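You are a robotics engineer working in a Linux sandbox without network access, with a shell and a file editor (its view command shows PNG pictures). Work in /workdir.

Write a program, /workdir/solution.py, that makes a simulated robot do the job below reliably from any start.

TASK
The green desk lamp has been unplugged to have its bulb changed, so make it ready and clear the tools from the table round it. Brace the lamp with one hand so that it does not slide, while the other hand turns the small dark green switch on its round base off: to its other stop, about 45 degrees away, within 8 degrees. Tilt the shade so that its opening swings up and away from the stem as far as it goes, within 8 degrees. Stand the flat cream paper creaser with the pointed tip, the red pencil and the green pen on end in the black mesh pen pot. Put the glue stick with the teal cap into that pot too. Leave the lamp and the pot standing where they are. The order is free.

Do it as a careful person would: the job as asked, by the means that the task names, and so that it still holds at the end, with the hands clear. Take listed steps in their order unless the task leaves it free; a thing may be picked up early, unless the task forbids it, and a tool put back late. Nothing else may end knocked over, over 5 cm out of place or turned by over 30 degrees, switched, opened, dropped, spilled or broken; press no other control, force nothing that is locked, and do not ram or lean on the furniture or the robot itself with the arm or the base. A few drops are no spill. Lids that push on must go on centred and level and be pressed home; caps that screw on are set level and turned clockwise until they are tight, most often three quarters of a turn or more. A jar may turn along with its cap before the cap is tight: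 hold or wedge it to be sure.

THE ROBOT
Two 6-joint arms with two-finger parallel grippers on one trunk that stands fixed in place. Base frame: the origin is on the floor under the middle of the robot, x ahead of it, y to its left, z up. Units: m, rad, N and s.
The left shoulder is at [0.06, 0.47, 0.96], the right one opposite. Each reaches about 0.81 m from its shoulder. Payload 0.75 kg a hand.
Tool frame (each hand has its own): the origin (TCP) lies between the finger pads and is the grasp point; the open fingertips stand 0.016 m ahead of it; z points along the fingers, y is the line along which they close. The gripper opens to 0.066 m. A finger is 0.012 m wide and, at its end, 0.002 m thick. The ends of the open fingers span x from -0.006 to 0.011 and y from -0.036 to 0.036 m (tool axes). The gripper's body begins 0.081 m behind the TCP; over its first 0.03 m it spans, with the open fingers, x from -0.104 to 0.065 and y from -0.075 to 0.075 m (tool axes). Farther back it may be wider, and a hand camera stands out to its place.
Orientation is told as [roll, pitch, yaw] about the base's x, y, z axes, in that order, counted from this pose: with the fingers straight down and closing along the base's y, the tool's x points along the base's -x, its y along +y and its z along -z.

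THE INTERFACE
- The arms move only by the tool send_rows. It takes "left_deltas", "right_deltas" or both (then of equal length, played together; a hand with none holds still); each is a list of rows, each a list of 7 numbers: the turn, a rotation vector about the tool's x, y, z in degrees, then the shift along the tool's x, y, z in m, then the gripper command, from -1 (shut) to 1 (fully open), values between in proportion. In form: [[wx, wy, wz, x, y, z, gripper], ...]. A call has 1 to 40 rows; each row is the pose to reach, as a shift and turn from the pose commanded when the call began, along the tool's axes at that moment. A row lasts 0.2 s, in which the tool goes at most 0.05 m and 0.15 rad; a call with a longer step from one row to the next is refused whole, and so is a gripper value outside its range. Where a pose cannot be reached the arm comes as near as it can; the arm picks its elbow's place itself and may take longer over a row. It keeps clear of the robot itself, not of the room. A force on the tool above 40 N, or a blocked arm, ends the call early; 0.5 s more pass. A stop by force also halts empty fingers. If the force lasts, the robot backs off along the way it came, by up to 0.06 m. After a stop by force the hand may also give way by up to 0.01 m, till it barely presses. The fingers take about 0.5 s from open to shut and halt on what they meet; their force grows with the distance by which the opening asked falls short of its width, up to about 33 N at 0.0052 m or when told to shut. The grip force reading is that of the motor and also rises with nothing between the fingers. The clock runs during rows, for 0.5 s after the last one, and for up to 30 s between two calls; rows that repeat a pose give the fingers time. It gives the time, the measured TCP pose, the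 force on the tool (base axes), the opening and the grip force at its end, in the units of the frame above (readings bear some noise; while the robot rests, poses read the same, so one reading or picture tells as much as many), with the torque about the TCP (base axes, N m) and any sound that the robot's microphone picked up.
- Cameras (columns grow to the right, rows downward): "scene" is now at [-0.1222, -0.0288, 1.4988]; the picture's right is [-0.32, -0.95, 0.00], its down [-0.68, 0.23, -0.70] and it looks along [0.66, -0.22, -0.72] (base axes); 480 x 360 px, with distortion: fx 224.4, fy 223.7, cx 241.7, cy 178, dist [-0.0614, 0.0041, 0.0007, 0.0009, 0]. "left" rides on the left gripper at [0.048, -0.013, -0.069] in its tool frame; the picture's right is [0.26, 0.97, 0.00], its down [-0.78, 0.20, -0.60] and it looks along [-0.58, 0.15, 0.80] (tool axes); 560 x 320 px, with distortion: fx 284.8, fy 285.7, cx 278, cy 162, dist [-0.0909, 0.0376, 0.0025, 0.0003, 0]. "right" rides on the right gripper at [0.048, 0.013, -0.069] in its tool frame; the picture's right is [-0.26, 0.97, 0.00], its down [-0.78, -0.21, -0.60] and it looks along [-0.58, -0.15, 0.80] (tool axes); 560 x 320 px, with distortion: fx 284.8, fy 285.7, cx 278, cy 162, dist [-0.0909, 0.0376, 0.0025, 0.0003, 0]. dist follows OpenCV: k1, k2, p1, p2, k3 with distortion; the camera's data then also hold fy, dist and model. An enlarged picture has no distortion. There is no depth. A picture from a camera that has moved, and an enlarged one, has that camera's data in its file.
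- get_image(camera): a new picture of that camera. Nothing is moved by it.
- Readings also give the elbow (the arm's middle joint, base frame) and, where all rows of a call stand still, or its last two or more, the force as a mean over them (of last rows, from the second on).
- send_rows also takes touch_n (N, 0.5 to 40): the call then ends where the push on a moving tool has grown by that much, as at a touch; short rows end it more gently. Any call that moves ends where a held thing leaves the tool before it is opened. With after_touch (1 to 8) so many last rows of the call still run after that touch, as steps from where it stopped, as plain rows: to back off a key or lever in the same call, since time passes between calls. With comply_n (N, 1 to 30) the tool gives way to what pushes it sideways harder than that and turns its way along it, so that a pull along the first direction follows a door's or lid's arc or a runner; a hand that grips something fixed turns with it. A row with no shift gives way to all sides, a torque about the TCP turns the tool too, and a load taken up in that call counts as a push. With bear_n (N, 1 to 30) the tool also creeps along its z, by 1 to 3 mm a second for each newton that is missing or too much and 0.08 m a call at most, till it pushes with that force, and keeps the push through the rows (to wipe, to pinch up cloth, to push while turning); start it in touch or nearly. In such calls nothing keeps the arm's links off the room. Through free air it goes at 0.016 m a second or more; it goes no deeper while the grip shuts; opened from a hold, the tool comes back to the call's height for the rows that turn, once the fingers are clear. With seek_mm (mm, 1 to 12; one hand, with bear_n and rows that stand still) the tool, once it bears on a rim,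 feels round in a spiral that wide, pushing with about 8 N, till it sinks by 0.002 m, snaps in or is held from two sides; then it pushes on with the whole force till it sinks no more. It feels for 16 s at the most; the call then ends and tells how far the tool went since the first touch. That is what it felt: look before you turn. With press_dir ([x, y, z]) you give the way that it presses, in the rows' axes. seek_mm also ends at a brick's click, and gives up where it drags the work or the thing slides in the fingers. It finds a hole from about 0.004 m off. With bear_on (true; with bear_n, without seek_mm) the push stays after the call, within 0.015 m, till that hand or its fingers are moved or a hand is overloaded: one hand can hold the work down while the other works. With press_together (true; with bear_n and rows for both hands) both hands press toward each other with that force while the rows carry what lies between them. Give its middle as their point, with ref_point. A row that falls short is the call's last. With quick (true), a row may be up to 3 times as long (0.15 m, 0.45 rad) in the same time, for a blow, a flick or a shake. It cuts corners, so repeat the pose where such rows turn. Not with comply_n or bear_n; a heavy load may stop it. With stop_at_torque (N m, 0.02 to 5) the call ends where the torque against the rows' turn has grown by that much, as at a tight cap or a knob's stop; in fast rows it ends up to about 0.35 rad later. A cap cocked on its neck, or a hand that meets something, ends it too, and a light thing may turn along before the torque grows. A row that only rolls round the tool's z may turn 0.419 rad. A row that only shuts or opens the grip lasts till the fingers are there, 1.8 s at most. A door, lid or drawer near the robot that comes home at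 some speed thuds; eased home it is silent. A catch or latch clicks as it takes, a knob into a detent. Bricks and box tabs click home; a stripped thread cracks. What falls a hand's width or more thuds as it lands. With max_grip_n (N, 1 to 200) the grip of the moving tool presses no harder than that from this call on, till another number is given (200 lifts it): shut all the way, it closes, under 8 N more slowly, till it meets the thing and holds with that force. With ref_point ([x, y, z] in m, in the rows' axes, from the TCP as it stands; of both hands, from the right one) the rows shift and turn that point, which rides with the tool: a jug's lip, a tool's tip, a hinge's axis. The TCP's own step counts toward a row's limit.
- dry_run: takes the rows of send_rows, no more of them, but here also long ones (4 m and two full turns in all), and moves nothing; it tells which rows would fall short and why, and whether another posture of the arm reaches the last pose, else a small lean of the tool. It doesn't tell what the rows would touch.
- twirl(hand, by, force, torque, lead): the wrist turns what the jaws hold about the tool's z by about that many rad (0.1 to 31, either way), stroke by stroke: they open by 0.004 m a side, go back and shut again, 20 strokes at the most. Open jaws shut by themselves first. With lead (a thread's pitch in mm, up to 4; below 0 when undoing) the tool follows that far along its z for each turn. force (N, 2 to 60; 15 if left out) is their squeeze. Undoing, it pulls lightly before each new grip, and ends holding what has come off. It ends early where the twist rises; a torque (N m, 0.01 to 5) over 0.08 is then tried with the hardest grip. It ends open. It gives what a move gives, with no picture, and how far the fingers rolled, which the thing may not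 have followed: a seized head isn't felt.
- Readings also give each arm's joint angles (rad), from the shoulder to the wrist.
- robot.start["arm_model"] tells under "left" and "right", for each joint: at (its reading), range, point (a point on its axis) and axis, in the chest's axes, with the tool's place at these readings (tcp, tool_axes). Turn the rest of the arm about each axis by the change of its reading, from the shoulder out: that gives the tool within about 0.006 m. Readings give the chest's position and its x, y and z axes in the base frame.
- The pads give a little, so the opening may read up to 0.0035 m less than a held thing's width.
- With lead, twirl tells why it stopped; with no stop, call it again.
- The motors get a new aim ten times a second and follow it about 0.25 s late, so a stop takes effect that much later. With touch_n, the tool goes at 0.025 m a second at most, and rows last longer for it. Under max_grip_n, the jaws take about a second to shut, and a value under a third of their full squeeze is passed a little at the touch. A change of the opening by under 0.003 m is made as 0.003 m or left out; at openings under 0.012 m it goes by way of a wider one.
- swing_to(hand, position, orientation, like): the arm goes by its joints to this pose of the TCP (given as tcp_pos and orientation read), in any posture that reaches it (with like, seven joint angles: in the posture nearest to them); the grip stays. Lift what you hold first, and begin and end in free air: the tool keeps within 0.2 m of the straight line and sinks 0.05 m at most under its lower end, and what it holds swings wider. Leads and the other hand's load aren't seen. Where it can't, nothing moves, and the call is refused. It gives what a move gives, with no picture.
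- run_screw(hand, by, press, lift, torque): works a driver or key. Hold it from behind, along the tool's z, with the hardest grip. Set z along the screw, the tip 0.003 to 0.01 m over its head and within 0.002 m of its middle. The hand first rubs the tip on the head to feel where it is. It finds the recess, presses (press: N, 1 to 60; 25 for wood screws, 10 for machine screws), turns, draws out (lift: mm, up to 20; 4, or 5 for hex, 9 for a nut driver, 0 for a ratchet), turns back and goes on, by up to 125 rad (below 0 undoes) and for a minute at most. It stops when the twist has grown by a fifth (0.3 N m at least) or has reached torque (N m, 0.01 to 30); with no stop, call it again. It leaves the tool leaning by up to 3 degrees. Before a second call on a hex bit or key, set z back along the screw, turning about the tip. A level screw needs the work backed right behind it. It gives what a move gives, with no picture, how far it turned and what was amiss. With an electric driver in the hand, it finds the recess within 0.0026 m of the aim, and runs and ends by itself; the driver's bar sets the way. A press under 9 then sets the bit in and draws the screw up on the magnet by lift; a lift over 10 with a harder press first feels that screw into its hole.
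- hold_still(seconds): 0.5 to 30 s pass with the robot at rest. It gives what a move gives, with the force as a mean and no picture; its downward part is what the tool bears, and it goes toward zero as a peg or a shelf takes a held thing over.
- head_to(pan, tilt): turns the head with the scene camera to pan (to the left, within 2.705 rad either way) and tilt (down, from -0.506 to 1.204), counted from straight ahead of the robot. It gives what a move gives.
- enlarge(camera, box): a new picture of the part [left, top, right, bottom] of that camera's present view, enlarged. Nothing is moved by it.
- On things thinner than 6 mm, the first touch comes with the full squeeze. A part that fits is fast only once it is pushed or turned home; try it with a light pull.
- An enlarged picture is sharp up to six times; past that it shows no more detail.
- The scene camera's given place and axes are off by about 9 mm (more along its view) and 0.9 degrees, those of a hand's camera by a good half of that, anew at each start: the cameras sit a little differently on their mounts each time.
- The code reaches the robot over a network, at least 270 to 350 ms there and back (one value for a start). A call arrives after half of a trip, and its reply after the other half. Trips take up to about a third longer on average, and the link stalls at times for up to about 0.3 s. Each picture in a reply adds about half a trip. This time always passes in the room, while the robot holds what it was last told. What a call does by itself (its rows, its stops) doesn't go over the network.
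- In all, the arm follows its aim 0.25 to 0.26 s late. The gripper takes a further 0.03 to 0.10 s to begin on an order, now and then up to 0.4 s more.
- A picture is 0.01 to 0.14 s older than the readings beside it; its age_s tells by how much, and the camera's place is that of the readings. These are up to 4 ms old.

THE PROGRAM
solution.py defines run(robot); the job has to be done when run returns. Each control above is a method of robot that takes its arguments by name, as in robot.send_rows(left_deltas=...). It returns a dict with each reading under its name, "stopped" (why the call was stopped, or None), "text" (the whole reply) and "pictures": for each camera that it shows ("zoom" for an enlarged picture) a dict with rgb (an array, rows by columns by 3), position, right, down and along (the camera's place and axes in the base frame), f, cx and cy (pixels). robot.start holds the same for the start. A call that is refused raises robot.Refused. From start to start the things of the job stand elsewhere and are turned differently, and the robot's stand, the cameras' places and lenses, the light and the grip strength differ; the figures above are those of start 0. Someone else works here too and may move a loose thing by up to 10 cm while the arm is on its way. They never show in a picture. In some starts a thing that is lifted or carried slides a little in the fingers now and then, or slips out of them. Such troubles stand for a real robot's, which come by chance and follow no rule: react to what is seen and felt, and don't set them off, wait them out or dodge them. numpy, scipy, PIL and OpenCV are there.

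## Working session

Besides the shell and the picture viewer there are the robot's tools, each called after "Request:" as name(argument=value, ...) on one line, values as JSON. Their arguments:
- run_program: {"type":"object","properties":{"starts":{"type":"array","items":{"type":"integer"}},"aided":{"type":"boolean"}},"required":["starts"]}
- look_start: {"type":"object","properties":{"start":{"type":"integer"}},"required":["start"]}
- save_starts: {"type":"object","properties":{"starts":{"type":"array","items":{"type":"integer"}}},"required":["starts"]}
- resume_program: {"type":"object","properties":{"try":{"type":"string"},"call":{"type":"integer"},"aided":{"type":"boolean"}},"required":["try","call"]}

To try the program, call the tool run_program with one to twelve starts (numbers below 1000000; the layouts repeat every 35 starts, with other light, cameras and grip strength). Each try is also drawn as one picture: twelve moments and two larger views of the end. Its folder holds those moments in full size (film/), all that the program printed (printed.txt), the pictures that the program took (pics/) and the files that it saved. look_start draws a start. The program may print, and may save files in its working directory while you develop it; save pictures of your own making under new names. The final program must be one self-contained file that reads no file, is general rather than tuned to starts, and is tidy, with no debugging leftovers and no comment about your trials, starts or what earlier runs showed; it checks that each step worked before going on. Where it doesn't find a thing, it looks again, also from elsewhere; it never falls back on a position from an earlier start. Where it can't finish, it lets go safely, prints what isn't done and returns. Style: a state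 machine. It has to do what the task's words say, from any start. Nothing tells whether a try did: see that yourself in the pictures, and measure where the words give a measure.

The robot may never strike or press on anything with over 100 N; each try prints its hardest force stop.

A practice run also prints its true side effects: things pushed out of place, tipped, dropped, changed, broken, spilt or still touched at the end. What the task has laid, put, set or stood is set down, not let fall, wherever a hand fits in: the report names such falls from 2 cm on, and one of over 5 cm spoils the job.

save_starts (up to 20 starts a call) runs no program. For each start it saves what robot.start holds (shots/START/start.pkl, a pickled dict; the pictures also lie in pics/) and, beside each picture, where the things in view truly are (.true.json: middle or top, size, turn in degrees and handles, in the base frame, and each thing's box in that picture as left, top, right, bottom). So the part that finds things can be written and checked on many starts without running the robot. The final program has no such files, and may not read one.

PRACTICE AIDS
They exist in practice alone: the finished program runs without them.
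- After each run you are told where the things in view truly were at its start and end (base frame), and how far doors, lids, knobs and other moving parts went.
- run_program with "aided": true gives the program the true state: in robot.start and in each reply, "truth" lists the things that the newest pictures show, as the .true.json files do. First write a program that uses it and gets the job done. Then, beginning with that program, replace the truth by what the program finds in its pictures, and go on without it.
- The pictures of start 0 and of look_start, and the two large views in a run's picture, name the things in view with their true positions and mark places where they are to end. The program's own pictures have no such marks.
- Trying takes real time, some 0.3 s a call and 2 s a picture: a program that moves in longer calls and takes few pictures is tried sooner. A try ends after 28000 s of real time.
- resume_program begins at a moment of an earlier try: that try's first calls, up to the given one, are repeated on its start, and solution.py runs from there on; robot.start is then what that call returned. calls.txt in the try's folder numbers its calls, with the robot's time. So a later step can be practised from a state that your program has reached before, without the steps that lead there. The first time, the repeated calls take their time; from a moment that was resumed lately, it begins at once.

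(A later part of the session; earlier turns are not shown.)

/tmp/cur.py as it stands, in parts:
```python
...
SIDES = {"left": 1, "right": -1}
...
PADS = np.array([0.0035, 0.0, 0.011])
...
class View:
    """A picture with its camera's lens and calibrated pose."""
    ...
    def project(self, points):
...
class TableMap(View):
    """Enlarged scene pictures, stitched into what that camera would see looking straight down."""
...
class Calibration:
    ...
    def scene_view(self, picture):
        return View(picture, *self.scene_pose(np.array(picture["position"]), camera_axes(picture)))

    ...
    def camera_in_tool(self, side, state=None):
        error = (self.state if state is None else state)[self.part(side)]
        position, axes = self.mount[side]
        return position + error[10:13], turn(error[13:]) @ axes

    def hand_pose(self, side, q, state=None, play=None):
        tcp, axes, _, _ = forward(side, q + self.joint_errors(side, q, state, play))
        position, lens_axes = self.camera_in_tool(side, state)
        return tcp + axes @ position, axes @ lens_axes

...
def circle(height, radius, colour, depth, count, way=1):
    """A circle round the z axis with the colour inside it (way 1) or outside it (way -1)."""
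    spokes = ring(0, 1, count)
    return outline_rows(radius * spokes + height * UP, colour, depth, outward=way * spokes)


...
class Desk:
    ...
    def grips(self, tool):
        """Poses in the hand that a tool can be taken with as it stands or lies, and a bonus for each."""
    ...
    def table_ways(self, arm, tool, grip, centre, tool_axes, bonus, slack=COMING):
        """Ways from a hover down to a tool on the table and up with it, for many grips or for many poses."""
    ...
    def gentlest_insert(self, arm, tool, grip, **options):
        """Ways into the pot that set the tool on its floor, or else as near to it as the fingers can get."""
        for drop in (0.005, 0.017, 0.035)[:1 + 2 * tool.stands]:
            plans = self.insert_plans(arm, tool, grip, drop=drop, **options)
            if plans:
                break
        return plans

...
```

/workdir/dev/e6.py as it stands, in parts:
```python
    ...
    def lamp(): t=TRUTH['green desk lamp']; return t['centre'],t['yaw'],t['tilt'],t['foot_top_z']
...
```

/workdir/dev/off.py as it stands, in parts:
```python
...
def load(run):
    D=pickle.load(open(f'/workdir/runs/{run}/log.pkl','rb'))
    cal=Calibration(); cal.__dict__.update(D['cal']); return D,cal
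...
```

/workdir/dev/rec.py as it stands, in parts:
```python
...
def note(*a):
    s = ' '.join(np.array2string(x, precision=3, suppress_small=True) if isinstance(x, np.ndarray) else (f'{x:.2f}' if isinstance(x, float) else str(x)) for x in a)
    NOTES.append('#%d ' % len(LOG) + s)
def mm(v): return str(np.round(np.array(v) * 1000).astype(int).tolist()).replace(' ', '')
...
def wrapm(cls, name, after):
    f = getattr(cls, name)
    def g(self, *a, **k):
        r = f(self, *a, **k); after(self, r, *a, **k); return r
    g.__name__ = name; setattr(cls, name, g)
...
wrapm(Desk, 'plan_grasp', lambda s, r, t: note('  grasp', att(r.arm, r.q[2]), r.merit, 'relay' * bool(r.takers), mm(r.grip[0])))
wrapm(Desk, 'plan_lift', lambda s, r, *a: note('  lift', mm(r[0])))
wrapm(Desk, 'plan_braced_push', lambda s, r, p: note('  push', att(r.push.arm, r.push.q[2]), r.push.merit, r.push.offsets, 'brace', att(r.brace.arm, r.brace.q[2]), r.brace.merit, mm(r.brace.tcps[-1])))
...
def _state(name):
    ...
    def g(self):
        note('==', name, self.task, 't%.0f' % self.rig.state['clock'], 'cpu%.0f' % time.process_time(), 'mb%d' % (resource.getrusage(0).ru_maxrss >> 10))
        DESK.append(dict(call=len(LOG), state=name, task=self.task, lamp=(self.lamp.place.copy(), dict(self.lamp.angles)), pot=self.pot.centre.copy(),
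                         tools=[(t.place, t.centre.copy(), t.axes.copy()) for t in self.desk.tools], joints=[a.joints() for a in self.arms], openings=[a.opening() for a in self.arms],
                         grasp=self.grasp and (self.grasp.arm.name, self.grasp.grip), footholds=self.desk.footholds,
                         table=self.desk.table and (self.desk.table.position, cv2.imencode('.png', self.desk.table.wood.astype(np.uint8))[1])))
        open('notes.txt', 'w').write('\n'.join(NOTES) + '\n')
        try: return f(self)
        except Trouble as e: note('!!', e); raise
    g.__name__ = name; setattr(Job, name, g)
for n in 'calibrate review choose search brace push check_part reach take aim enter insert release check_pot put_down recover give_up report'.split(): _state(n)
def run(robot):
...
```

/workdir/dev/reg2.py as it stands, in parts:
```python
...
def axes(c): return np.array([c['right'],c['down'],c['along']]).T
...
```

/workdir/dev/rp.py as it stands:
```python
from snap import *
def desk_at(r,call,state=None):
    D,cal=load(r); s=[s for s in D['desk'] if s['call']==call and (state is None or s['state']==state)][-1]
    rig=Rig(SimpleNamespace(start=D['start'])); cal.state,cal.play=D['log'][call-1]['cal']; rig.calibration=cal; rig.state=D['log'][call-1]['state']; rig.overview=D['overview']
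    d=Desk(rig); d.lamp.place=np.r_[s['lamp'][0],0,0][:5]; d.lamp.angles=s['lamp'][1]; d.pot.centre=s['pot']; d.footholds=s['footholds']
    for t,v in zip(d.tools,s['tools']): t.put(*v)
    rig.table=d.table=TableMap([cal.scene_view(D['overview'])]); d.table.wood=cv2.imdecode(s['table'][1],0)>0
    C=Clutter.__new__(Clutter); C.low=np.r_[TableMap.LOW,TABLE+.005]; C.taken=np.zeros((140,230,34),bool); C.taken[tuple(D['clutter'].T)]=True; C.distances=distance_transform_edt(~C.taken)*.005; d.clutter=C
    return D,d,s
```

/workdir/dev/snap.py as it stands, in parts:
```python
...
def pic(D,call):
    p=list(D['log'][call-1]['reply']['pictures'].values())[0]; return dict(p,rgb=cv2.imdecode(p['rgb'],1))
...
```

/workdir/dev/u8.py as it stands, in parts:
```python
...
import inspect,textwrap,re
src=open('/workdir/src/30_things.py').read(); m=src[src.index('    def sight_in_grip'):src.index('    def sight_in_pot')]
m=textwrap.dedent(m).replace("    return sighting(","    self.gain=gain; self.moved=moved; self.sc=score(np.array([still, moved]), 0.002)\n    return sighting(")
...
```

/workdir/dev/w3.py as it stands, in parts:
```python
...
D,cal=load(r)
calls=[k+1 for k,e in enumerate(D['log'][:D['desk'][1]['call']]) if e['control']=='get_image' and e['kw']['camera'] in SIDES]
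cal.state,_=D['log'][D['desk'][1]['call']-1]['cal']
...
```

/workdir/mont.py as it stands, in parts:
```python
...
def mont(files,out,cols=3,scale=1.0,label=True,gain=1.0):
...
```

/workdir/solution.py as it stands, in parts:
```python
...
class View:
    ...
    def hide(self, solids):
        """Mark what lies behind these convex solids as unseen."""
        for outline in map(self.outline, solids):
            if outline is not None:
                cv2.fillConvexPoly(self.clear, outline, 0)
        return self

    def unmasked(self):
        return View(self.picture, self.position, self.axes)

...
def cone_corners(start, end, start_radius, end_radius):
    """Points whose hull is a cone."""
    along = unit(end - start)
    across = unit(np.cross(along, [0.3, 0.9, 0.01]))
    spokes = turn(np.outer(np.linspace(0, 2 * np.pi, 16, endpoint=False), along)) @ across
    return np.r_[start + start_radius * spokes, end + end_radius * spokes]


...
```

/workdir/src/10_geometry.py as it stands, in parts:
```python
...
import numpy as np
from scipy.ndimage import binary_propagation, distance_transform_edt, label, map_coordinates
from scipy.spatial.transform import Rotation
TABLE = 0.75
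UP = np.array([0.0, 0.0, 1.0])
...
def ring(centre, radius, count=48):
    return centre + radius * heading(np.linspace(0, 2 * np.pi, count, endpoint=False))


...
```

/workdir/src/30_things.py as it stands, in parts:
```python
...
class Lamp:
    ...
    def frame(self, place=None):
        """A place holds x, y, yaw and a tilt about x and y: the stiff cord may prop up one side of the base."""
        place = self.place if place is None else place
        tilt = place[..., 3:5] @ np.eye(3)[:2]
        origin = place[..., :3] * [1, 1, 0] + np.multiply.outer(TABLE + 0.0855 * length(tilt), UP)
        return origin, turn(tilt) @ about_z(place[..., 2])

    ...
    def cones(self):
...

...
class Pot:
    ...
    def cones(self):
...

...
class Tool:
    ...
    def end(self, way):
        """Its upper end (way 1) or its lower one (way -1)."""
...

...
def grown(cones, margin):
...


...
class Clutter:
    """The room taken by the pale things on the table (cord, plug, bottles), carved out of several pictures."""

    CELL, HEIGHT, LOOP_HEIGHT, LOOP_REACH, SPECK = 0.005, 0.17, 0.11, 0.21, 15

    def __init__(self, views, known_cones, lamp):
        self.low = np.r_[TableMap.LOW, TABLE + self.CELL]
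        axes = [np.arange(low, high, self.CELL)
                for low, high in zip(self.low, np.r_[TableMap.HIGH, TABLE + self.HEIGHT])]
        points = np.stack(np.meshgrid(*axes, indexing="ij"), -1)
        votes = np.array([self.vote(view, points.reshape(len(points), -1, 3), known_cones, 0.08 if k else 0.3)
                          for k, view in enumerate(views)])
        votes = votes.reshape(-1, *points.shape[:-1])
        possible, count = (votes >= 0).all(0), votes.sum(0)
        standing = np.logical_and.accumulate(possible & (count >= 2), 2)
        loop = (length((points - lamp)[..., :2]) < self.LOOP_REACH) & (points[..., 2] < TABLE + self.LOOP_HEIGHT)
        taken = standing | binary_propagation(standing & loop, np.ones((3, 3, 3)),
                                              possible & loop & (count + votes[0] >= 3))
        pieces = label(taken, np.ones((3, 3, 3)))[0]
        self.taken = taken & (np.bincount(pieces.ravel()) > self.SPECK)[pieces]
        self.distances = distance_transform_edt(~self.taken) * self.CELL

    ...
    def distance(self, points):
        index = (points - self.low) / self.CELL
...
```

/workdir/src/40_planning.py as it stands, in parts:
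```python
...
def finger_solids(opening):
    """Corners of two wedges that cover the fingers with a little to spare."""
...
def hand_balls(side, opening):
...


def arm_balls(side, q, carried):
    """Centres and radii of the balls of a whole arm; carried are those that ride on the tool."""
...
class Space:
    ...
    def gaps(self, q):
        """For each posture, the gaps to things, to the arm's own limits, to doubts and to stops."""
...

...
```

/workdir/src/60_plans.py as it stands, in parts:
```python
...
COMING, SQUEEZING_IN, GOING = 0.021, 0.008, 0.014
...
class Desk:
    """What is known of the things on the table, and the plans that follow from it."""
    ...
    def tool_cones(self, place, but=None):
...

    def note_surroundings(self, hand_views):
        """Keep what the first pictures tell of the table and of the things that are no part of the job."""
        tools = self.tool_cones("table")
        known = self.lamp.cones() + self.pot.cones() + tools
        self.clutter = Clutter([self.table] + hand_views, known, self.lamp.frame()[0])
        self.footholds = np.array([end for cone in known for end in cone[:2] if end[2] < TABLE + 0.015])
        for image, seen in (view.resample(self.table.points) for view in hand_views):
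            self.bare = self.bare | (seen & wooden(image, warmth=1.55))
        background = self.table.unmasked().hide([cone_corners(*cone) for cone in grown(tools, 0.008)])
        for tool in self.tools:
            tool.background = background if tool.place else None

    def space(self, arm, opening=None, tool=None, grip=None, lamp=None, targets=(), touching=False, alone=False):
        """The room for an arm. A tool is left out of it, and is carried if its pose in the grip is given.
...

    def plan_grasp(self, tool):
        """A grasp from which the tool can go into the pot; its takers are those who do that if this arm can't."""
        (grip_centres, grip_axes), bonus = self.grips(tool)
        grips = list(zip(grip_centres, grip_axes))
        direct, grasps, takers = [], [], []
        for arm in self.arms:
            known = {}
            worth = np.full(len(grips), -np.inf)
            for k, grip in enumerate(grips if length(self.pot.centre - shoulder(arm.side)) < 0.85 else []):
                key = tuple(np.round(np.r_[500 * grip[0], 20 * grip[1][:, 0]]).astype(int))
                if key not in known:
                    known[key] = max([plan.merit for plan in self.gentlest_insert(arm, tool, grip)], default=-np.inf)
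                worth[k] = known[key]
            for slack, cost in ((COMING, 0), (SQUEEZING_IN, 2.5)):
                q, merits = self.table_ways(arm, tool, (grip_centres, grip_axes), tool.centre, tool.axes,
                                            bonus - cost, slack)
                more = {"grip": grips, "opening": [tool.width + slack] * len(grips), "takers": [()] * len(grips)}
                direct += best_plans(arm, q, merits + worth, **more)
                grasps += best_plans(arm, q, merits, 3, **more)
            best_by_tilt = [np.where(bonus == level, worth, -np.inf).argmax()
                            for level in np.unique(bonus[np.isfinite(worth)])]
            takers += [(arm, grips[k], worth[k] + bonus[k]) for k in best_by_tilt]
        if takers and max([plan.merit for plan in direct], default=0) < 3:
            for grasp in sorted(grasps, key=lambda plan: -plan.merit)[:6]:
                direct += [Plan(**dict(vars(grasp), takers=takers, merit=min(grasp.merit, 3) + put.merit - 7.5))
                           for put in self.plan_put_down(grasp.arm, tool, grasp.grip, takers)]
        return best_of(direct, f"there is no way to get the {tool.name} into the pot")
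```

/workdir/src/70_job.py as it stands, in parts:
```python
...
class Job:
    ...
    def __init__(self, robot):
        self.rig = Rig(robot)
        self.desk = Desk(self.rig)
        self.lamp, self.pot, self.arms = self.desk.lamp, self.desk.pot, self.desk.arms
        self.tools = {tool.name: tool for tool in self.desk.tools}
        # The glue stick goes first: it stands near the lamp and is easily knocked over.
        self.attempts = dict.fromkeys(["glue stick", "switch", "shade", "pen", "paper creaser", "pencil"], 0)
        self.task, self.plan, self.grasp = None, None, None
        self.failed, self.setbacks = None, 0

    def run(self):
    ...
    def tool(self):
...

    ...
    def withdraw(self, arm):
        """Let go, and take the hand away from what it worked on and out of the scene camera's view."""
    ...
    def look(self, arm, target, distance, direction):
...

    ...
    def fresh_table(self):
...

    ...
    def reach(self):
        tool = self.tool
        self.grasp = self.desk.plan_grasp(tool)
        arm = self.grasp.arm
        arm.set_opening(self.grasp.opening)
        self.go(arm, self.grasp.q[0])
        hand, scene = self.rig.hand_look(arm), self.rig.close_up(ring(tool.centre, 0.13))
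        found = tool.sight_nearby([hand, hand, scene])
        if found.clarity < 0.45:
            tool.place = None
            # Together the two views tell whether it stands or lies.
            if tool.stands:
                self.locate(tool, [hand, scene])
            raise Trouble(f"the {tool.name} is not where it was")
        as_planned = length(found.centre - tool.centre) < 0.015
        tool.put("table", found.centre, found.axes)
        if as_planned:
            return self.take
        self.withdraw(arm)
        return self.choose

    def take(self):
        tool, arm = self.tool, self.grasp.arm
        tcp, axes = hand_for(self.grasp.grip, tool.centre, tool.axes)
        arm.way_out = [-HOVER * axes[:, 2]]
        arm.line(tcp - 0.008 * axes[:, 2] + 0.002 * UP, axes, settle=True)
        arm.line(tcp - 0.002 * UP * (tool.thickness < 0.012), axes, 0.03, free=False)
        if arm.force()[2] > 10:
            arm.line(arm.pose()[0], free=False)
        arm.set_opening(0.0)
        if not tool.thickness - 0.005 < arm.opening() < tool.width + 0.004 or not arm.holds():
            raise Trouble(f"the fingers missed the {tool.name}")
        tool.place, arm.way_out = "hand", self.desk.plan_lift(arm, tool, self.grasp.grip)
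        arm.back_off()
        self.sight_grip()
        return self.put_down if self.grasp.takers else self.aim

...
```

View /tmp/m2.png

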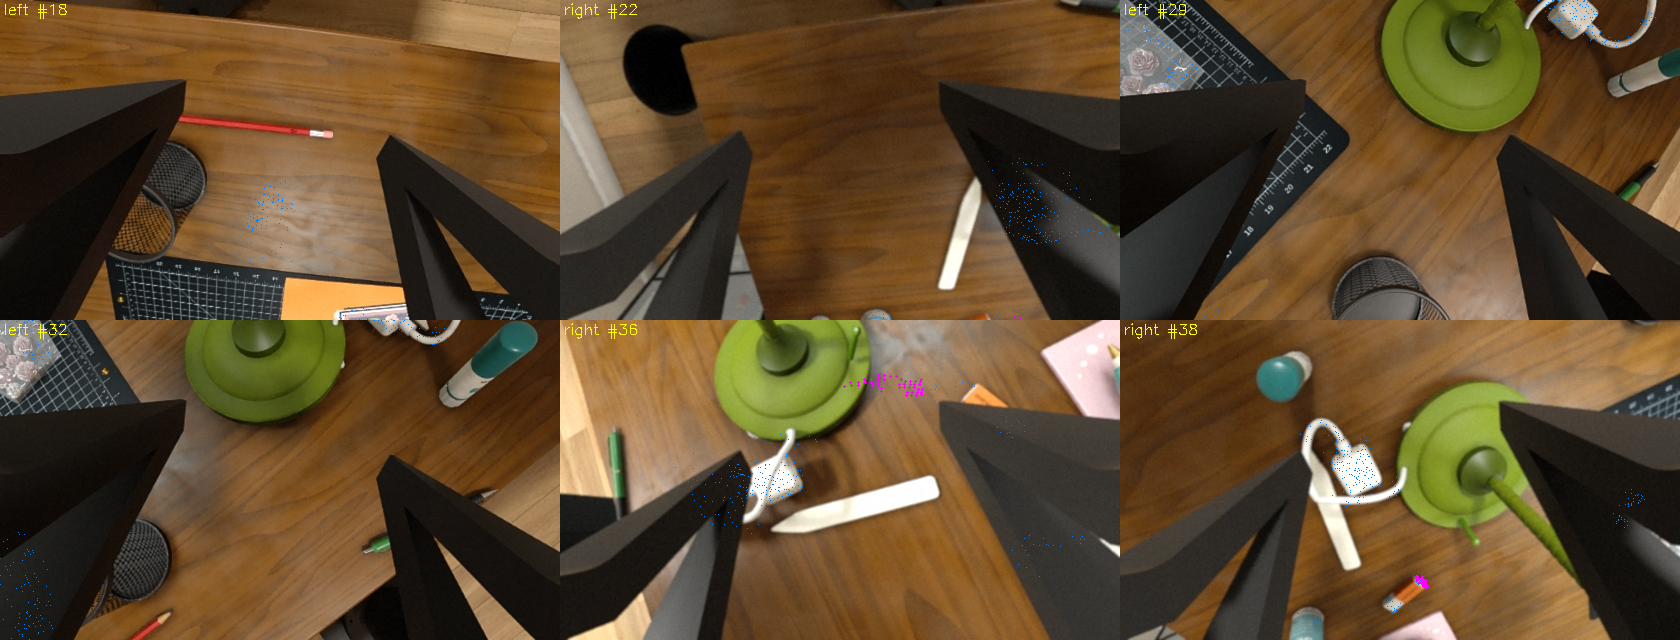

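```bash
cd /workdir && python3 - <<'E'
import re
def sub(f,a,b):
    s=open(f).read(); assert s.count(a)==1,(f,a,s.count(a)); open(f,'w').write(s.replace(a,b))
sub('src/10_geometry.py','import binary_propagation,','import binary_dilation, binary_propagation,')
sub('src/30_things.py','''    """The room taken by the pale things on the table (cord, plug, bottles), carved out of several pictures."""
''','''    """The room taken by the pale things on the table (cord, plug, bottles), carved out of several pictures.

    The first picture is the scene camera's. What an earlier clutter holds stays unless a hand's picture
    denies it, and only what is close to it is added.
    """
''')
sub('src/30_things.py','def __init__(self, views, known_cones, lamp):','def __init__(self, views, known_cones, lamp, earlier):')
sub('src/30_things.py','''        self.distances = distance_transform_edt(~self.taken)''','''        if earlier:
            kept = earlier.taken & binary_dilation((votes[1:] >= 0).all(0))
            self.taken = kept | (self.taken & (earlier.distances < 0.02))
        self.distances = distance_transform_edt(~self.taken)''')
sub('src/60_plans.py','''    def note_surroundings(self, hand_views):
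        """Keep what the first pictures tell of the table and of the things that are no part of the job."""
        tools = self.tool_cones("table")
        known = self.lamp.cones() + self.pot.cones() + tools
        self.clutter = Clutter([self.table] + hand_views, known, self.lamp.frame()[0])
        self.footholds = np.array([end for cone in known for end in cone[:2] if end[2] < TABLE + 0.015])
''','''    def known_cones(self):
        return self.lamp.cones() + self.pot.cones() + self.tool_cones("table")

    def note_clutter(self, hand_views):
        self.clutter = Clutter([self.table] + hand_views, self.known_cones(), self.lamp.frame()[0], self.clutter)

    def note_surroundings(self, hand_views):
        """Keep what the first pictures tell of the table and of the things that are no part of the job."""
        self.note_clutter(hand_views)
        self.footholds = np.array([end for cone in self.known_cones() for end in cone[:2] if end[2] < TABLE + 0.015])
''')
sub('src/60_plans.py','for cone in grown(tools, 0.008)])','for cone in grown(self.tool_cones("table"), 0.008)])')
sub('src/60_plans.py','''    def plan_grasp(self, tool):''','''    def cramped(self, grasp):
        """Whether a grasp takes the arm close to the clutter."""
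        centres, radii = arm_balls(grasp.arm.side, grasp.q, hand_balls(grasp.arm.side, grasp.opening))
        return (self.clutter.distance(centres) - radii).min() < 0.012

    def plan_grasp(self, tool):''')
sub('src/70_job.py','''        self.failed, self.setbacks = None, 0
''','''        self.failed, self.setbacks, self.inspected = None, 0, False
''')
sub('src/70_job.py','''        self.grasp = self.desk.plan_grasp(tool)
        arm = self.grasp.arm
''','''        self.grasp = self.desk.plan_grasp(tool)
        if self.desk.cramped(self.grasp) and not self.inspected:
            return self.inspect
        arm, self.inspected = self.grasp.arm, False
''')
sub('src/70_job.py','''    def take(self):''','''    def inspect(self):
        """Look round the tool from three sides: the cord may have shifted, and glare can pass for a thing."""
        arm, self.inspected = self.grasp.arm, True
        views = [self.look(arm, self.tool.centre + 0.04 * UP, 0.27, slant - UP) for slant in ring(0, 0.7, 3)]
        self.withdraw(arm)
        self.fresh_table()
        self.desk.note_clutter(views)
        return self.reach

    def take(self):''')
sub('dev/rec.py',"check_part reach take","check_part reach inspect take")
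sub('dev/rec.py',"footholds=self.desk.footholds,","footholds=self.desk.footholds, clutter=self.desk.clutter and np.argwhere(self.desk.clutter.taken).astype(np.uint8),")
sub('dev/rec.py',"wrapm(Desk, 'plan_lift'","wrapm(Desk, 'cramped', lambda s, r, g: note('  cramped', r, mm(s.space(g.arm, g.opening, alone=True).gaps(g.q)[:, 2])))\nwrapm(Desk, 'plan_lift'")
sub('dev/rp.py',"tuple(D['clutter'].T)","tuple(s.get('clutter',D['clutter']).T)")
E
awk 'length>120' src/*.py; grep -n "background = self.table" -A3 src/60_plans.py
```

```text
        background = self.table.unmasked().hide([cone_corners(*cone) for cone in grown(self.tool_cones("table"), 0.008)])
78:        background = self.table.unmasked().hide([cone_corners(*cone) for cone in grown(self.tool_cones("table"), 0.008)])
79-        for tool in self.tools:
80-            tool.background = background if tool.place else None
81-
```

```bash
cd /workdir && python3 - <<'E'
def sub(f,a,b):
    s=open(f).read(); assert s.count(a)==1,(f,a,s.count(a)); open(f,'w').write(s.replace(a,b))
sub('src/60_plans.py','''        background = self.table.unmasked().hide([cone_corners(*cone) for cone in grown(self.tool_cones("table"), 0.008)])
''','''        tools = grown(self.tool_cones("table"), 0.008)
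        background = self.table.unmasked().hide([cone_corners(*cone) for cone in tools])
''')
E
cat > dev/force.py <<'E'

_cr = Desk.cramped
Desk.cramped = lambda s, g: _cr(s, g) or g.opening > 0.028 and g.opening not in (0.0076 + COMING, 0.0104 + COMING) and abs(g.opening - 0.022 - COMING) < 1e-6
E
cat src/*.py dev/rec.py dev/force.py > solution.py; python3 -c "import solution"
```

```text
(no output)
```

Request:
run_program(starts=[319,284,137,138,143,126], aided=true)

```text
start 319: the program ran to its end; ended at 794 s after 275 calls; force stops 0; side effects: none; picture: runs/043_start319/film.png
truly, at the start (base frame, m): green desk lamp middle [0.547, -0.035, 0.941], turned 135.0 degrees; lamp shade middle [0.559, 0.005, 1.062], turned to 2.5 degrees (shut -35.0, open 20.0); bone folder middle [0.536, -0.206, 0.752], turned 169.0 degrees; pen pot middle [0.446, 0.203, 0.799], turned -104.0 degrees; pencil middle [0.379, 0.286, 0.754], turned -89.0 degrees; pen middle [0.299, -0.056, 0.755], turned -103.0 degrees; glue stick middle [0.382, -0.158, 0.798], turned -94.0 degrees
truly, at the end (base frame, m): green desk lamp middle [0.545, -0.032, 0.941], turned 136.0 degrees; lamp switch middle [0.615, -0.068, 0.783], turned to -0.0 degrees (shut 0.0, open 45.0); lamp shade middle [0.58, 0.032, 1.096], turned to -34.7 degrees (shut -35.0, open 20.0); bone folder middle [0.431, 0.204, 0.829], turned -47.0 degrees; pen pot middle [0.446, 0.204, 0.799], turned -103.0 degrees; pencil middle [0.444, 0.181, 0.828], turned 35.0 degrees; pen middle [0.452, 0.204, 0.812], turned -176.0 degrees; glue stick middle [0.457, 0.222, 0.802], turned -114.0 degrees
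truly, parts that move: lamp shade turns from -35 (shut) to 20 (open) degrees: 2.5 at the start, -35 to 3 on the way, -34.7 at the end; lamp switch turns from 0 (shut) to 45 (open) degrees: 45 at the start, 0 to 45 on the way, -0 at the end; glue gun trigger slides from 0 (shut) to 12 (open) mm: -0 at the start, -0 to -0 on the way, -0 at the end; glue gun switch slides from 0 (shut) to 7 (open) mm: 0 at the start, 0 to 0 on the way, 0 at the end
The job is done.

start 284: the program ran to its end; ended at 792 s after 275 calls; force stops 0; side effects: none; picture: runs/043_start284/film.png
truly, at the start (base frame, m): green desk lamp middle [0.547, -0.035, 0.941], turned 135.0 degrees; lamp shade middle [0.559, 0.005, 1.062], turned to 2.5 degrees (shut -35.0, open 20.0); bone folder middle [0.536, -0.206, 0.752], turned 169.0 degrees; pen pot middle [0.446, 0.203, 0.799], turned -104.0 degrees; pencil middle [0.379, 0.286, 0.754], turned -89.0 degrees; pen middle [0.299, -0.056, 0.755], turned -103.0 degrees; glue stick middle [0.382, -0.158, 0.798], turned -94.0 degrees
truly, at the end (base frame, m): green desk lamp middle [0.544, -0.03, 0.941], turned 140.0 degrees; lamp switch middle [0.615, -0.061, 0.783], turned to -0.0 degrees (shut 0.0, open 45.0); lamp shade middle [0.575, 0.036, 1.095], turned to -34.6 degrees (shut -35.0, open 20.0); bone folder middle [0.443, 0.181, 0.828], turned 132.0 degrees; pen pot middle [0.446, 0.203, 0.799], turned -104.0 degrees; pencil middle [0.425, 0.206, 0.827], turned 35.0 degrees; pen middle [0.45, 0.199, 0.812], turned 129.0 degrees; glue stick middle [0.465, 0.213, 0.802], turned -135.0 degrees
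truly, parts that move: lamp shade turns from -35 (shut) to 20 (open) degrees: 2.5 at the start, -35 to 3.1 on the way, -34.6 at the end; lamp switch turns from 0 (shut) to 45 (open) degrees: 45 at the start, -0 to 45 on the way, -0 at the end; glue gun trigger slides from 0 (shut) to 12 (open) mm: -0 at the start, -0 to -0 on the way, -0 at the end; glue gun switch slides from 0 (shut) to 7 (open) mm: 0 at the start, 0 to 0 on the way, 0 at the end
The job is done.

start 137: the program ran to its end; ended at 806 s after 261 calls; force stops 0; side effects: none; picture: runs/043_start137/film.png
truly, at the start (base frame, m): green desk lamp middle [0.48, -0.03, 0.939], turned -90.0 degrees; lamp switch middle [0.462, 0.039, 0.79], turned to 45.0 degrees (shut 0.0, open 45.0); lamp shade middle [0.442, -0.05, 1.063], turned to 0.1 degrees (shut -35.0, open 20.0); bone folder middle [0.465, -0.234, 0.752], turned 102.0 degrees; pen pot middle [0.387, 0.228, 0.799], turned 81.0 degrees; pencil middle [0.396, 0.128, 0.754], turned 180.0 degrees; pen middle [0.309, -0.026, 0.755], turned -179.0 degrees; glue stick middle [0.259, -0.141, 0.798], turned -79.0 degrees
truly, at the end (base frame, m): green desk lamp middle [0.48, -0.03, 0.939], turned -90.0 degrees; lamp switch middle [0.454, 0.045, 0.782], turned to -0.0 degrees (shut 0.0, open 45.0); lamp shade middle [0.413, -0.049, 1.094], turned to -33.5 degrees (shut -35.0, open 20.0); bone folder middle [0.368, 0.243, 0.838], turned -12.0 degrees; pen pot middle [0.387, 0.228, 0.799], turned 81.0 degrees; pencil middle [0.41, 0.233, 0.829], turned -34.0 degrees; pen middle [0.385, 0.223, 0.813], turned -125.0 degrees; glue stick middle [0.399, 0.209, 0.802], turned -149.0 degrees
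truly, parts that move: lamp switch turns from 0 (shut) to 45 (open) degrees: 45 at the start, 0 to 45 on the way, -0 at the end; lamp shade turns from -35 (shut) to 20 (open) degrees: 0.1 at the start, -34 to 0.6 on the way, -33.5 at the end; glue gun switch slides from 0 (shut) to 7 (open) mm: 0 at the start, 0 to 0 on the way, 0 at the end; glue gun trigger slides from 0 (shut) to 12 (open) mm: -0 at the start, -0 to -0 on the way, -0 at the end
The job is done.

start 138: the program ran to its end; ended at 732 s after 272 calls; force stops 0; side effects: none; picture: runs/043_start138/film.png
truly, at the start (base frame, m): green desk lamp middle [0.51, -0.012, 0.941], turned 112.0 degrees; lamp shade middle [0.539, 0.021, 1.063], turned to 1.0 degrees (shut -35.0, open 20.0); bone folder middle [0.44, -0.277, 0.752], turned -86.0 degrees; pen pot middle [0.472, 0.212, 0.799], turned -164.0 degrees; pencil middle [0.379, 0.371, 0.754], turned -15.0 degrees; pen middle [0.31, 0.074, 0.755], turned -93.0 degrees; glue stick middle [0.329, -0.03, 0.798], turned -19.0 degrees
truly, at the end (base frame, m): green desk lamp middle [0.506, -0.012, 0.941], turned 111.0 degrees; lamp switch middle [0.554, -0.074, 0.783], turned to -0.0 degrees (shut 0.0, open 45.0); lamp shade middle [0.564, 0.031, 1.096], turned to -34.7 degrees (shut -35.0, open 20.0); bone folder middle [0.458, 0.191, 0.832], turned 64.0 degrees; pen pot middle [0.472, 0.212, 0.799], turned -164.0 degrees; pencil middle [0.457, 0.208, 0.825], turned -3.0 degrees; pen middle [0.479, 0.213, 0.813], turned -38.0 degrees; glue stick middle [0.492, 0.223, 0.802], turned 66.0 degrees
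truly, parts that move: lamp shade turns from -35 (shut) to 20 (open) degrees: 1 at the start, -35 to 1.8 on the way, -34.7 at the end; lamp switch turns from 0 (shut) to 45 (open) degrees: 45 at the start, 0 to 45 on the way, -0 at the end; glue gun switch slides from 0 (shut) to 7 (open) mm: 0 at the start, 0 to 0 on the way, 0 at the end; glue gun trigger slides from 0 (shut) to 12 (open) mm: -0 at the start, -0 to -0 on the way, -0 at the end
Setback in take: the left arm was stopped: stopped in row 10 (left hand): the held thing left the tool; the commanded pose is now the measured one.
The job is done.

start 143: the program ran to its end; ended at 818 s after 289 calls; force stops 0; side effects: none; picture: runs/043_start143/film.png
truly, at the start (base frame, m): green desk lamp middle [0.506, -0.047, 0.939], turned -2.0 degrees; lamp switch middle [0.436, -0.062, 0.79], turned to 45.0 degrees (shut 0.0, open 45.0); lamp shade middle [0.524, -0.085, 1.063], turned to 0.0 degrees (shut -35.0, open 20.0); bone folder middle [0.485, -0.286, 0.752], turned -107.0 degrees; pen pot middle [0.496, 0.248, 0.799], turned 10.0 degrees; pencil middle [0.299, 0.256, 0.754], turned 87.0 degrees; pen middle [0.383, 0.096, 0.755], turned -28.0 degrees; glue stick middle [0.337, -0.059, 0.798], turned -98.0 degrees
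truly, at the end (base frame, m): green desk lamp middle [0.507, -0.045, 0.939], turned 2.0 degrees; lamp switch middle [0.433, -0.074, 0.782], turned to -0.0 degrees (shut 0.0, open 45.0); lamp shade middle [0.529, -0.111, 1.095], turned to -34.7 degrees (shut -35.0, open 20.0); bone folder middle [0.501, 0.229, 0.828], turned 108.0 degrees; pen pot middle [0.496, 0.248, 0.799], turned 10.0 degrees; pencil middle [0.484, 0.225, 0.831], turned -63.0 degrees; pen middle [0.503, 0.248, 0.812], turned 136.0 degrees; glue stick middle [0.516, 0.258, 0.803], turned -47.0 degrees
truly, parts that move: lamp switch turns from 0 (shut) to 45 (open) degrees: 45 at the start, -0 to 45 on the way, -0 at the end; lamp shade turns from -35 (shut) to 20 (open) degrees: 0 at the start, -35 to 0.7 on the way, -34.7 at the end; glue gun switch slides from 0 (shut) to 7 (open) mm: 0 at the start, 0 to 0 on the way, 0 at the end; glue gun trigger slides from 0 (shut) to 12 (open) mm: -0 at the start, -0 to -0 on the way, -0 at the end
The job is done.

start 126: the program ran to its end; ended at 878 s after 314 calls; force stops 0; side effects: none; picture: runs/043_start126/film.png
truly, at the start (base frame, m): green desk lamp middle [0.532, -0.057, 0.941], turned 102.0 degrees; lamp shade middle [0.566, -0.029, 1.062], turned to 2.0 degrees (shut -35.0, open 20.0); bone folder middle [0.487, -0.226, 0.752], turned -31.0 degrees; pen pot middle [0.54, 0.243, 0.799], turned 160.0 degrees; pencil middle [0.407, 0.245, 0.754], turned 62.0 degrees; pen middle [0.344, 0.009, 0.755], turned -93.0 degrees; glue stick middle [0.356, -0.233, 0.798], turned -33.0 degrees
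truly, at the end (base frame, m): green desk lamp middle [0.531, -0.052, 0.941], turned 100.0 degrees; lamp switch middle [0.565, -0.122, 0.783], turned to -0.0 degrees (shut 0.0, open 45.0); lamp shade middle [0.597, -0.021, 1.096], turned to -34.6 degrees (shut -35.0, open 20.0); bone folder middle [0.526, 0.217, 0.839], turned -110.0 degrees; pen pot middle [0.54, 0.243, 0.799], turned 160.0 degrees; pencil middle [0.543, 0.224, 0.826], turned 137.0 degrees; pen middle [0.545, 0.24, 0.812], turned 132.0 degrees; glue stick middle [0.551, 0.26, 0.802], turned 169.0 degrees
truly, parts that move: lamp shade turns from -35 (shut) to 20 (open) degrees: 2 at the start, -35 to 2.9 on the way, -34.6 at the end; lamp switch turns from 0 (shut) to 45 (open) degrees: 45 at the start, 0 to 45 on the way, -0 at the end; glue gun trigger slides from 0 (shut) to 12 (open) mm: -0 at the start, -0 to -0 on the way, -0 at the end
The job is done.
```

```bash
cd /workdir && cp dev/final_040.py solution.py && for s in 319 284 137 138 143 126; do echo "== $s"; grep -E "== inspect|grasp|cramped|lift|!!" runs/043_start$s/notes.txt | sed 's/  */ /g' | cut -c1-110; done
```

```text
== 319
#43 grasp r az-129 t0 1.36 relay [4,0,44]
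#43 cramped False [52,40,29,41,56]
#51 lift [0,0,60]
#65 grasp l az-60 t15 3.60 [13,0,43]
#65 cramped False [126,105,83,102,125]
#75 lift [0,0,60]
#161 grasp l az-103 t15 5.30 [50,0,25]
#161 cramped False [107,105,109,112,121]
#170 lift [40,0,5]
#195 grasp r az-161 t0 2.82 [-41,0,14]
#195 cramped False [40,32,15,32,42]
#195 == inspect paper creaser t535 cpu115 mb336
#205 grasp r az-161 t0 2.82 [-41,0,14]
#205 cramped False [40,32,15,32,42]
#214 lift [0,-20,5]
#241 grasp l az-6 t0 2.81 [60,0,12]
#241 cramped False [30,26,21,28,31]
#249 lift [0,0,60]
== 284
#45 grasp r az55 t0 1.32 relay [4,0,44]
#45 cramped False [58,39,28,42,62]
#54 lift [0,0,60]
#68 grasp l az-60 t15 3.60 [13,0,43]
#68 cramped False [135,115,93,110,132]
#76 lift [0,0,60]
#162 grasp l az-103 t15 5.30 [-43,0,25]
#162 cramped False [143,136,129,135,142]
#169 lift [40,0,5]
#195 grasp r az-150 t0 2.35 [-41,0,14]
#195 cramped False [51,36,17,40,52]
#195 == inspect paper creaser t538 cpu113 mb342
#205 grasp r az-150 t0 2.55 [-41,0,14]
#205 cramped False [65,49,24,54,66]
#214 lift [0,-40,5]
#243 grasp l az-24 t0 3.45 [46,0,12]
#243 cramped False [77,63,53,64,80]
#250 lift [0,0,60]
== 137
#45 grasp l az-67 t30 3.02 [21,0,39]
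#45 cramped False [194,200,204,207,212]
#56 lift [28,28,5]
#138 grasp l az-69 t0 5.14 [50,0,11]
#138 cramped False [146,134,124,136,148]
#148 lift [0,0,60]
#172 grasp r az11 t0 2.98 [64,0,14]
#172 cramped False [110,97,89,97,113]
#172 == inspect paper creaser t499 cpu102 mb358
#183 grasp r az11 t0 2.98 [64,0,14]
#183 cramped False [104,95,83,95,107]
#191 lift [0,0,60]
#220 grasp l az-0 t45 1.77 [-35,0,54]
#220 cramped True [39,19,3,7,19]
#220 == inspect pencil t666 cpu155 mb400
#229 grasp l az-0 t45 1.90 [-35,0,54]
#229 cramped True [45,19,4,11,33]
#236 lift [-20,0,5]
== 138
#43 grasp l az-57 t15 3.73 [13,0,43]
#43 cramped False [86,73,63,67,77]
#50 lift [14,14,5]
#137 grasp l az-94 t15 5.30 [-43,0,25]
#137 cramped False [73,66,60,72,87]
#146 lift [40,0,5]
#148 !! the left arm was stopped: stopped in row 10 (left hand): the held thing left the tool; the commanded p
#154 grasp l az88 t15 4.79 [-41,0,24]
#154 cramped False [33,33,38,39,51]
#164 lift [0,0,60]
#192 grasp r az-141 t0 3.70 [-56,0,14]
#192 cramped False [65,46,35,49,68]
#192 == inspect paper creaser t507 cpu94 mb362
#203 grasp r az-154 t0 3.84 [64,0,14]
#203 cramped False [54,38,13,43,56]
#210 lift [0,0,60]
#236 grasp l az163 t0 4.04 [-52,0,12]
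#236 cramped False [70,58,42,62,71]
#244 lift [0,20,5]
== 143
#43 grasp l az-34 t15 1.68 [-6,0,43]
#43 cramped True [12,3,3,4,16]
#43 == inspect glue stick t99 cpu47 mb349
#52 grasp l az-19 t15 1.97 [13,0,43]
#52 cramped True [25,5,5,7,34]
#59 lift [28,28,5]
#143 grasp l az-28 t15 5.28 [-43,0,25]
#143 cramped False [112,102,89,98,106]
#150 lift [0,0,60]
#174 grasp r az-19 t0 1.61 relay [64,0,14]
#174 cramped False [143,134,119,134,145]
#174 == inspect paper creaser t491 cpu114 mb349
#185 grasp r az-19 t0 1.61 relay [64,0,14]
#185 cramped False [137,126,109,129,139]
#192 lift [0,0,60]
#210 grasp l az-142 t0 4.38 [64,0,14]
#210 cramped False [33,29,25,29,36]
#210 == inspect paper creaser t608 cpu136 mb387
#219 grasp l az-142 t0 4.38 [64,0,14]
#219 cramped False [33,29,25,29,36]
#229 lift [0,0,60]
#254 grasp l az146 t0 4.74 [-38,0,12]
#254 cramped False [117,96,83,99,120]
#261 lift [40,0,5]
== 126
#43 grasp r az126 t0 0.86 relay [4,0,44]
#43 cramped False [76,63,52,65,78]
#50 lift [40,0,5]
#66 grasp l az-64 t30 3.20 [21,0,39]
#66 cramped False [78,63,47,49,59]
#73 lift [14,14,5]
#161 grasp l az130 t0 4.77 [52,0,11]
#161 cramped False [43,26,14,29,44]
#168 lift [0,-20,5]
#195 grasp r az-31 t15 1.62 relay [45,0,4]
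#195 cramped False [46,35,27,40,61]
#195 == inspect paper creaser t541 cpu103 mb340
#205 grasp r az-31 t15 1.62 relay [45,0,4]
#205 cramped False [46,37,31,42,61]
#212 lift [0,0,60]
#229 grasp l az-100 t15 3.97 [-36,0,25]
#229 cramped False [34,26,16,31,46]
#229 == inspect paper creaser t644 cpu121 mb369
#238 grasp l az-100 t15 4.18 [-36,0,25]
#238 cramped False [40,39,38,45,50]
#246 lift [0,20,5]
#273 grasp l az170 t0 3.05 [-38,0,12]
#273 cramped True [25,20,8,20,27]
#273 == inspect pencil t762 cpu147 mb408
#282 grasp l az170 t0 3.41 [-38,0,12]
#282 cramped False [25,20,13,20,27]
#289 lift [0,40,5]
```

```bash
cd /workdir/dev && cat > w4.py <<'E'
from rp import *
import sys
ims=[]
for r,c0 in [('043_start319',195),('043_start138',192),('043_start143',43),('043_start137',220)]:
    D,cal=load(r)
    k=[k for k,s in enumerate(D['desk']) if s['call']==c0 and s['state']=='inspect'][0]; a,b=D['desk'][k],D['desk'][k+1]
    A,B=[set(map(tuple,s['clutter'].tolist())) for s in (a,b)]
    print(r,'before',len(A),'after',len(B),'removed',len(A-B),'added',len(B-A))
    for c in range(a['call']+1,b['call']+1):
        e=D['log'][c-1]
        if e['control']!='get_image': continue
        h=e['kw']['camera']; cal.state,cal.play=D['log'][c]['cal']
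        v=View(pic(D,c),*cal.hand_pose(SIDES[h],rq(e,h))); im=v.rgb[...,::-1].copy()
        for S,col in ((A-B,(255,0,255)),(A&B,(255,128,0)),(B-A,(0,0,255))):
            if not S: continue
            P=np.r_[TableMap.LOW,TABLE+.005]+np.array(list(S))*.005; P=P[(P-v.position)@v.axes[:,2]>.05]
            for x in v.project(P): cv2.circle(im,tuple(int(a) for a in x),0,col,-1)
        cv2.putText(im,f'{r[9:]} #{c}',(3,14),0,.5,(0,255,255),1); ims.append(im)
mont(ims,'/tmp/m2.png',3)
E
python3 w4.py
```

```text
043_start319 before 2590 after 2945 removed 212 added 567
043_start138 before 3625 after 4927 removed 183 added 1485
043_start143 before 2795 after 2929 removed 644 added 778
043_start137 before 7373 after 6677 removed 2091 added 1395
```

View /tmp/m2.png

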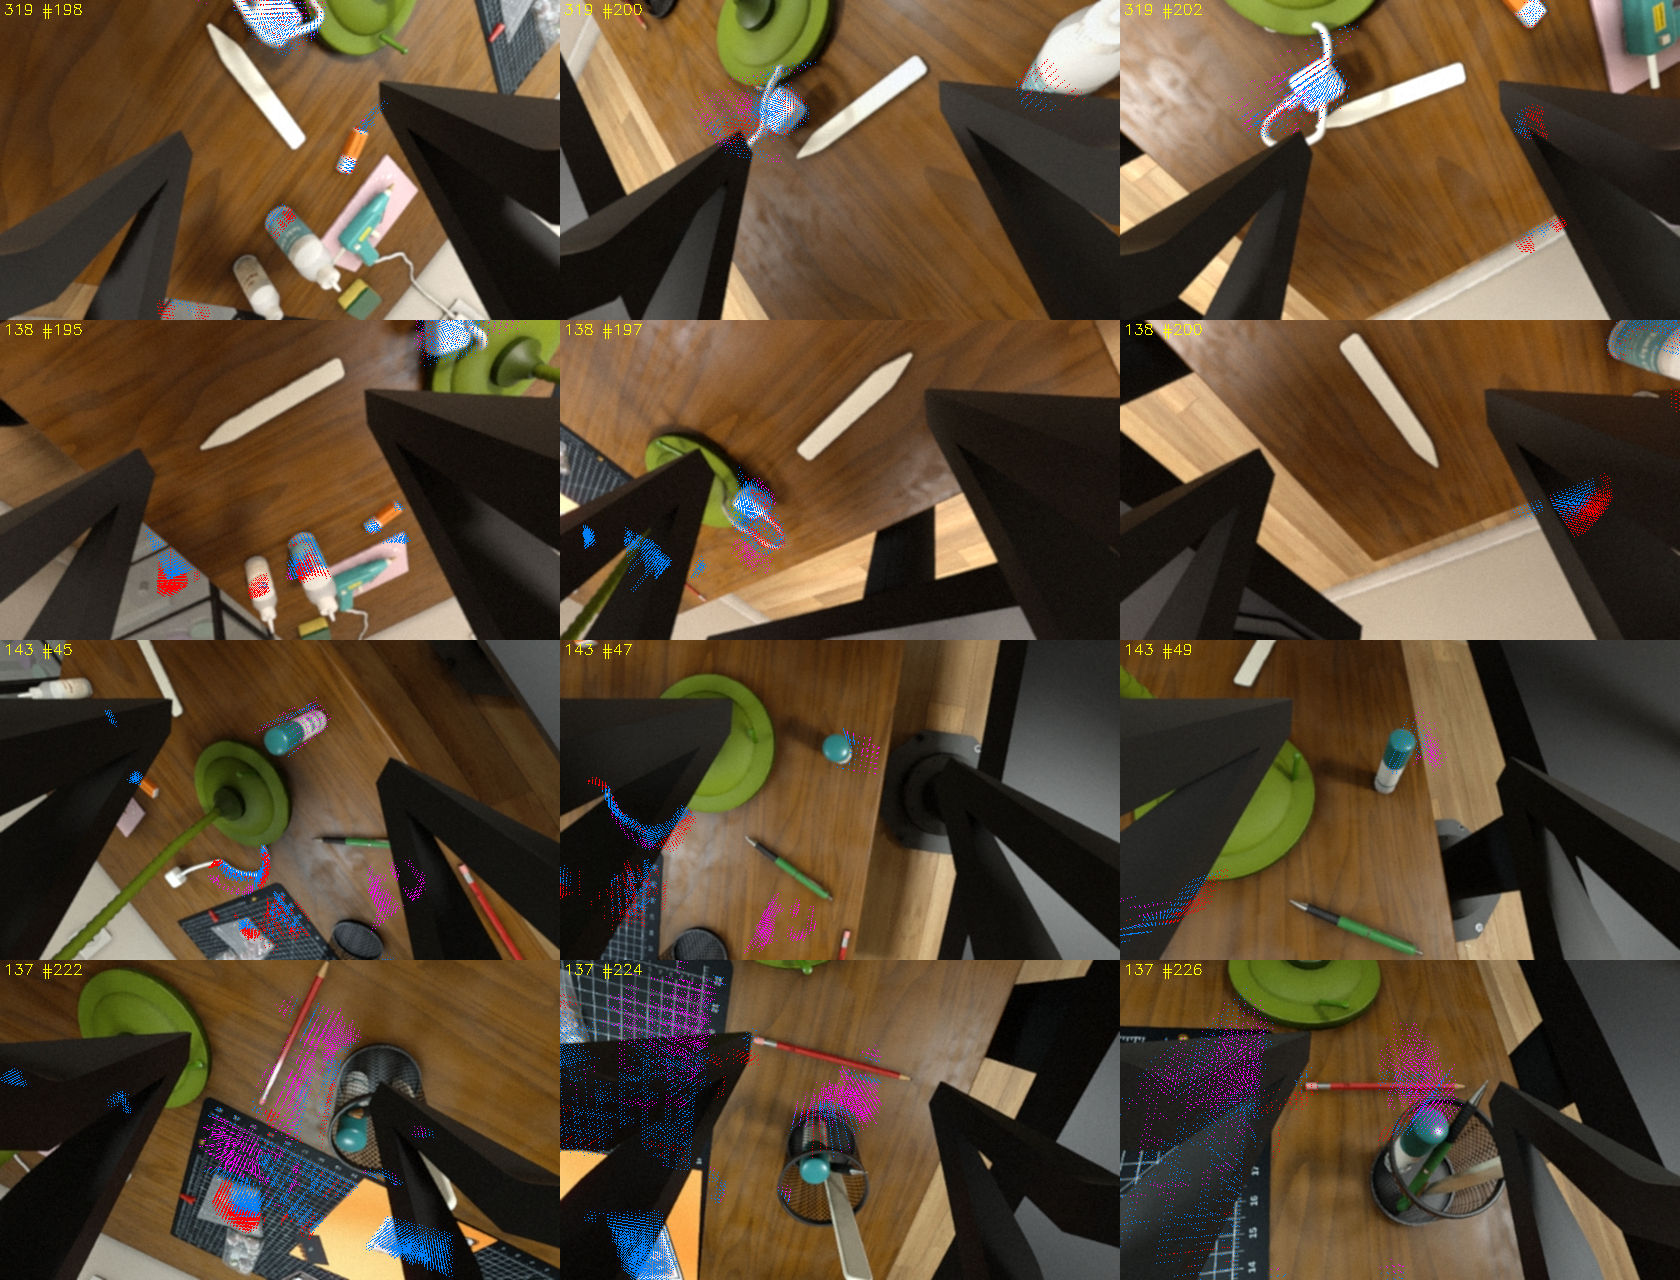

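```bash
cd /workdir/dev && cat > w5.py <<'E'
from rp import *
D0,d,s=desk_at('042_start319',196,'reach')
t=d.tools[2]
def cands(d):
    (gc,ga),bonus=d.grips(t); arm=d.rig.arms['right']; out=[]
    q,m=d.table_ways(arm,t,(gc,ga),t.centre,t.axes,bonus)
    sp=d.space(arm,t.width+COMING,t,touching=True,alone=True)
    for k in np.argsort(-m)[:12]:
        if not np.isfinite(m[k]): break
        w=max([p.merit for p in d.gentlest_insert(arm,t,(gc[k],ga[k]))],default=-np.inf)
        hold=((PADS-gc[k])@ga[k][:,0])*1000
        c,r=arm_balls(arm.side,q[k],hand_balls(arm.side,t.width+COMING))
        print(f'   hold {hold:4.0f} merit {m[k]:5.2f} worth {w:5.2f} clutter gap {(d.clutter.distance(c)-r).min()*1000:4.0f}')
    g=d.plan_grasp(t); print('  chosen hold %.0f'%(((PADS-g.grip[0])@g.grip[1][:,0])*1000),g.merit,'relay'*bool(g.takers),'cramped',d.cramped(g))
print('with the streak'); cands(d)
D,cal=load('043_start319'); views=[]
for c in (198,200,202):
    e=D['log'][c-1]; h=e['kw']['camera']; cal.state,cal.play=D['log'][c]['cal']; p=pic(D,c)
    clear=View(p,*cal.camera_in_tool(SIDES[h])).hide(finger_solids(e['state'][h+'_opening'])).clear
    views.append(View(p,*cal.hand_pose(SIDES[h],rq(e,h)),clear))
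tiles=[cal.scene_view(pic(D,c)) for c in (204,205)]
old=d.table; d.table=TableMap(tiles); d.note_clutter(views); d.table=old
print('after the inspection'); cands(d)
E
time python3 w5.py
```

```text
with the streak
   hold  -45 merit  0.38 worth  -inf clutter gap   -2
   hold  -45 merit  0.32 worth  -inf clutter gap   -3
   hold  -45 merit -0.15 worth -3.64 clutter gap   -3
   hold  -60 merit -0.21 worth  -inf clutter gap   -5
   hold  -60 merit -0.23 worth  -inf clutter gap   -6
   hold   42 merit -0.26 worth -3.67 clutter gap   -9
   hold  -60 merit -0.27 worth  -inf clutter gap   -7
   hold   42 merit -0.33 worth -3.60 clutter gap  -10
   hold  -60 merit -0.39 worth  -inf clutter gap   -7
   hold  -60 merit -0.50 worth  -inf clutter gap   -7
   hold  -45 merit -0.60 worth  -inf clutter gap  -10
   hold  -45 merit -0.64 worth  -inf clutter gap   -9
  chosen hold -45 -0.445231068831891 relay cramped True
after the inspection
   hold  -45 merit  0.38 worth  -inf clutter gap   -2
   hold  -45 merit -0.15 worth -3.64 clutter gap   -3
   hold  -60 merit -0.27 worth  -inf clutter gap   -7
   hold   42 merit -0.29 worth -3.67 clutter gap   -9
   hold   42 merit -0.33 worth -3.60 clutter gap  -10
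   hold  -60 merit -0.39 worth  -inf clutter gap   -7
   hold   42 merit -0.51 worth -3.52 clutter gap  -10
   hold  -45 merit -0.63 worth  -inf clutter gap  -10
   hold  -60 merit -0.63 worth  -inf clutter gap   -9
   hold  -45 merit -0.64 worth  -inf clutter gap   -9
   hold  -45 merit -0.69 worth  -inf clutter gap  -11
   hold  -60 merit -0.74 worth  -inf clutter gap  -10
  chosen hold -45 -0.40610536331020164 relay cramped True
real	0m26.033s
user	0m25.819s
sys	0m0.411s
```

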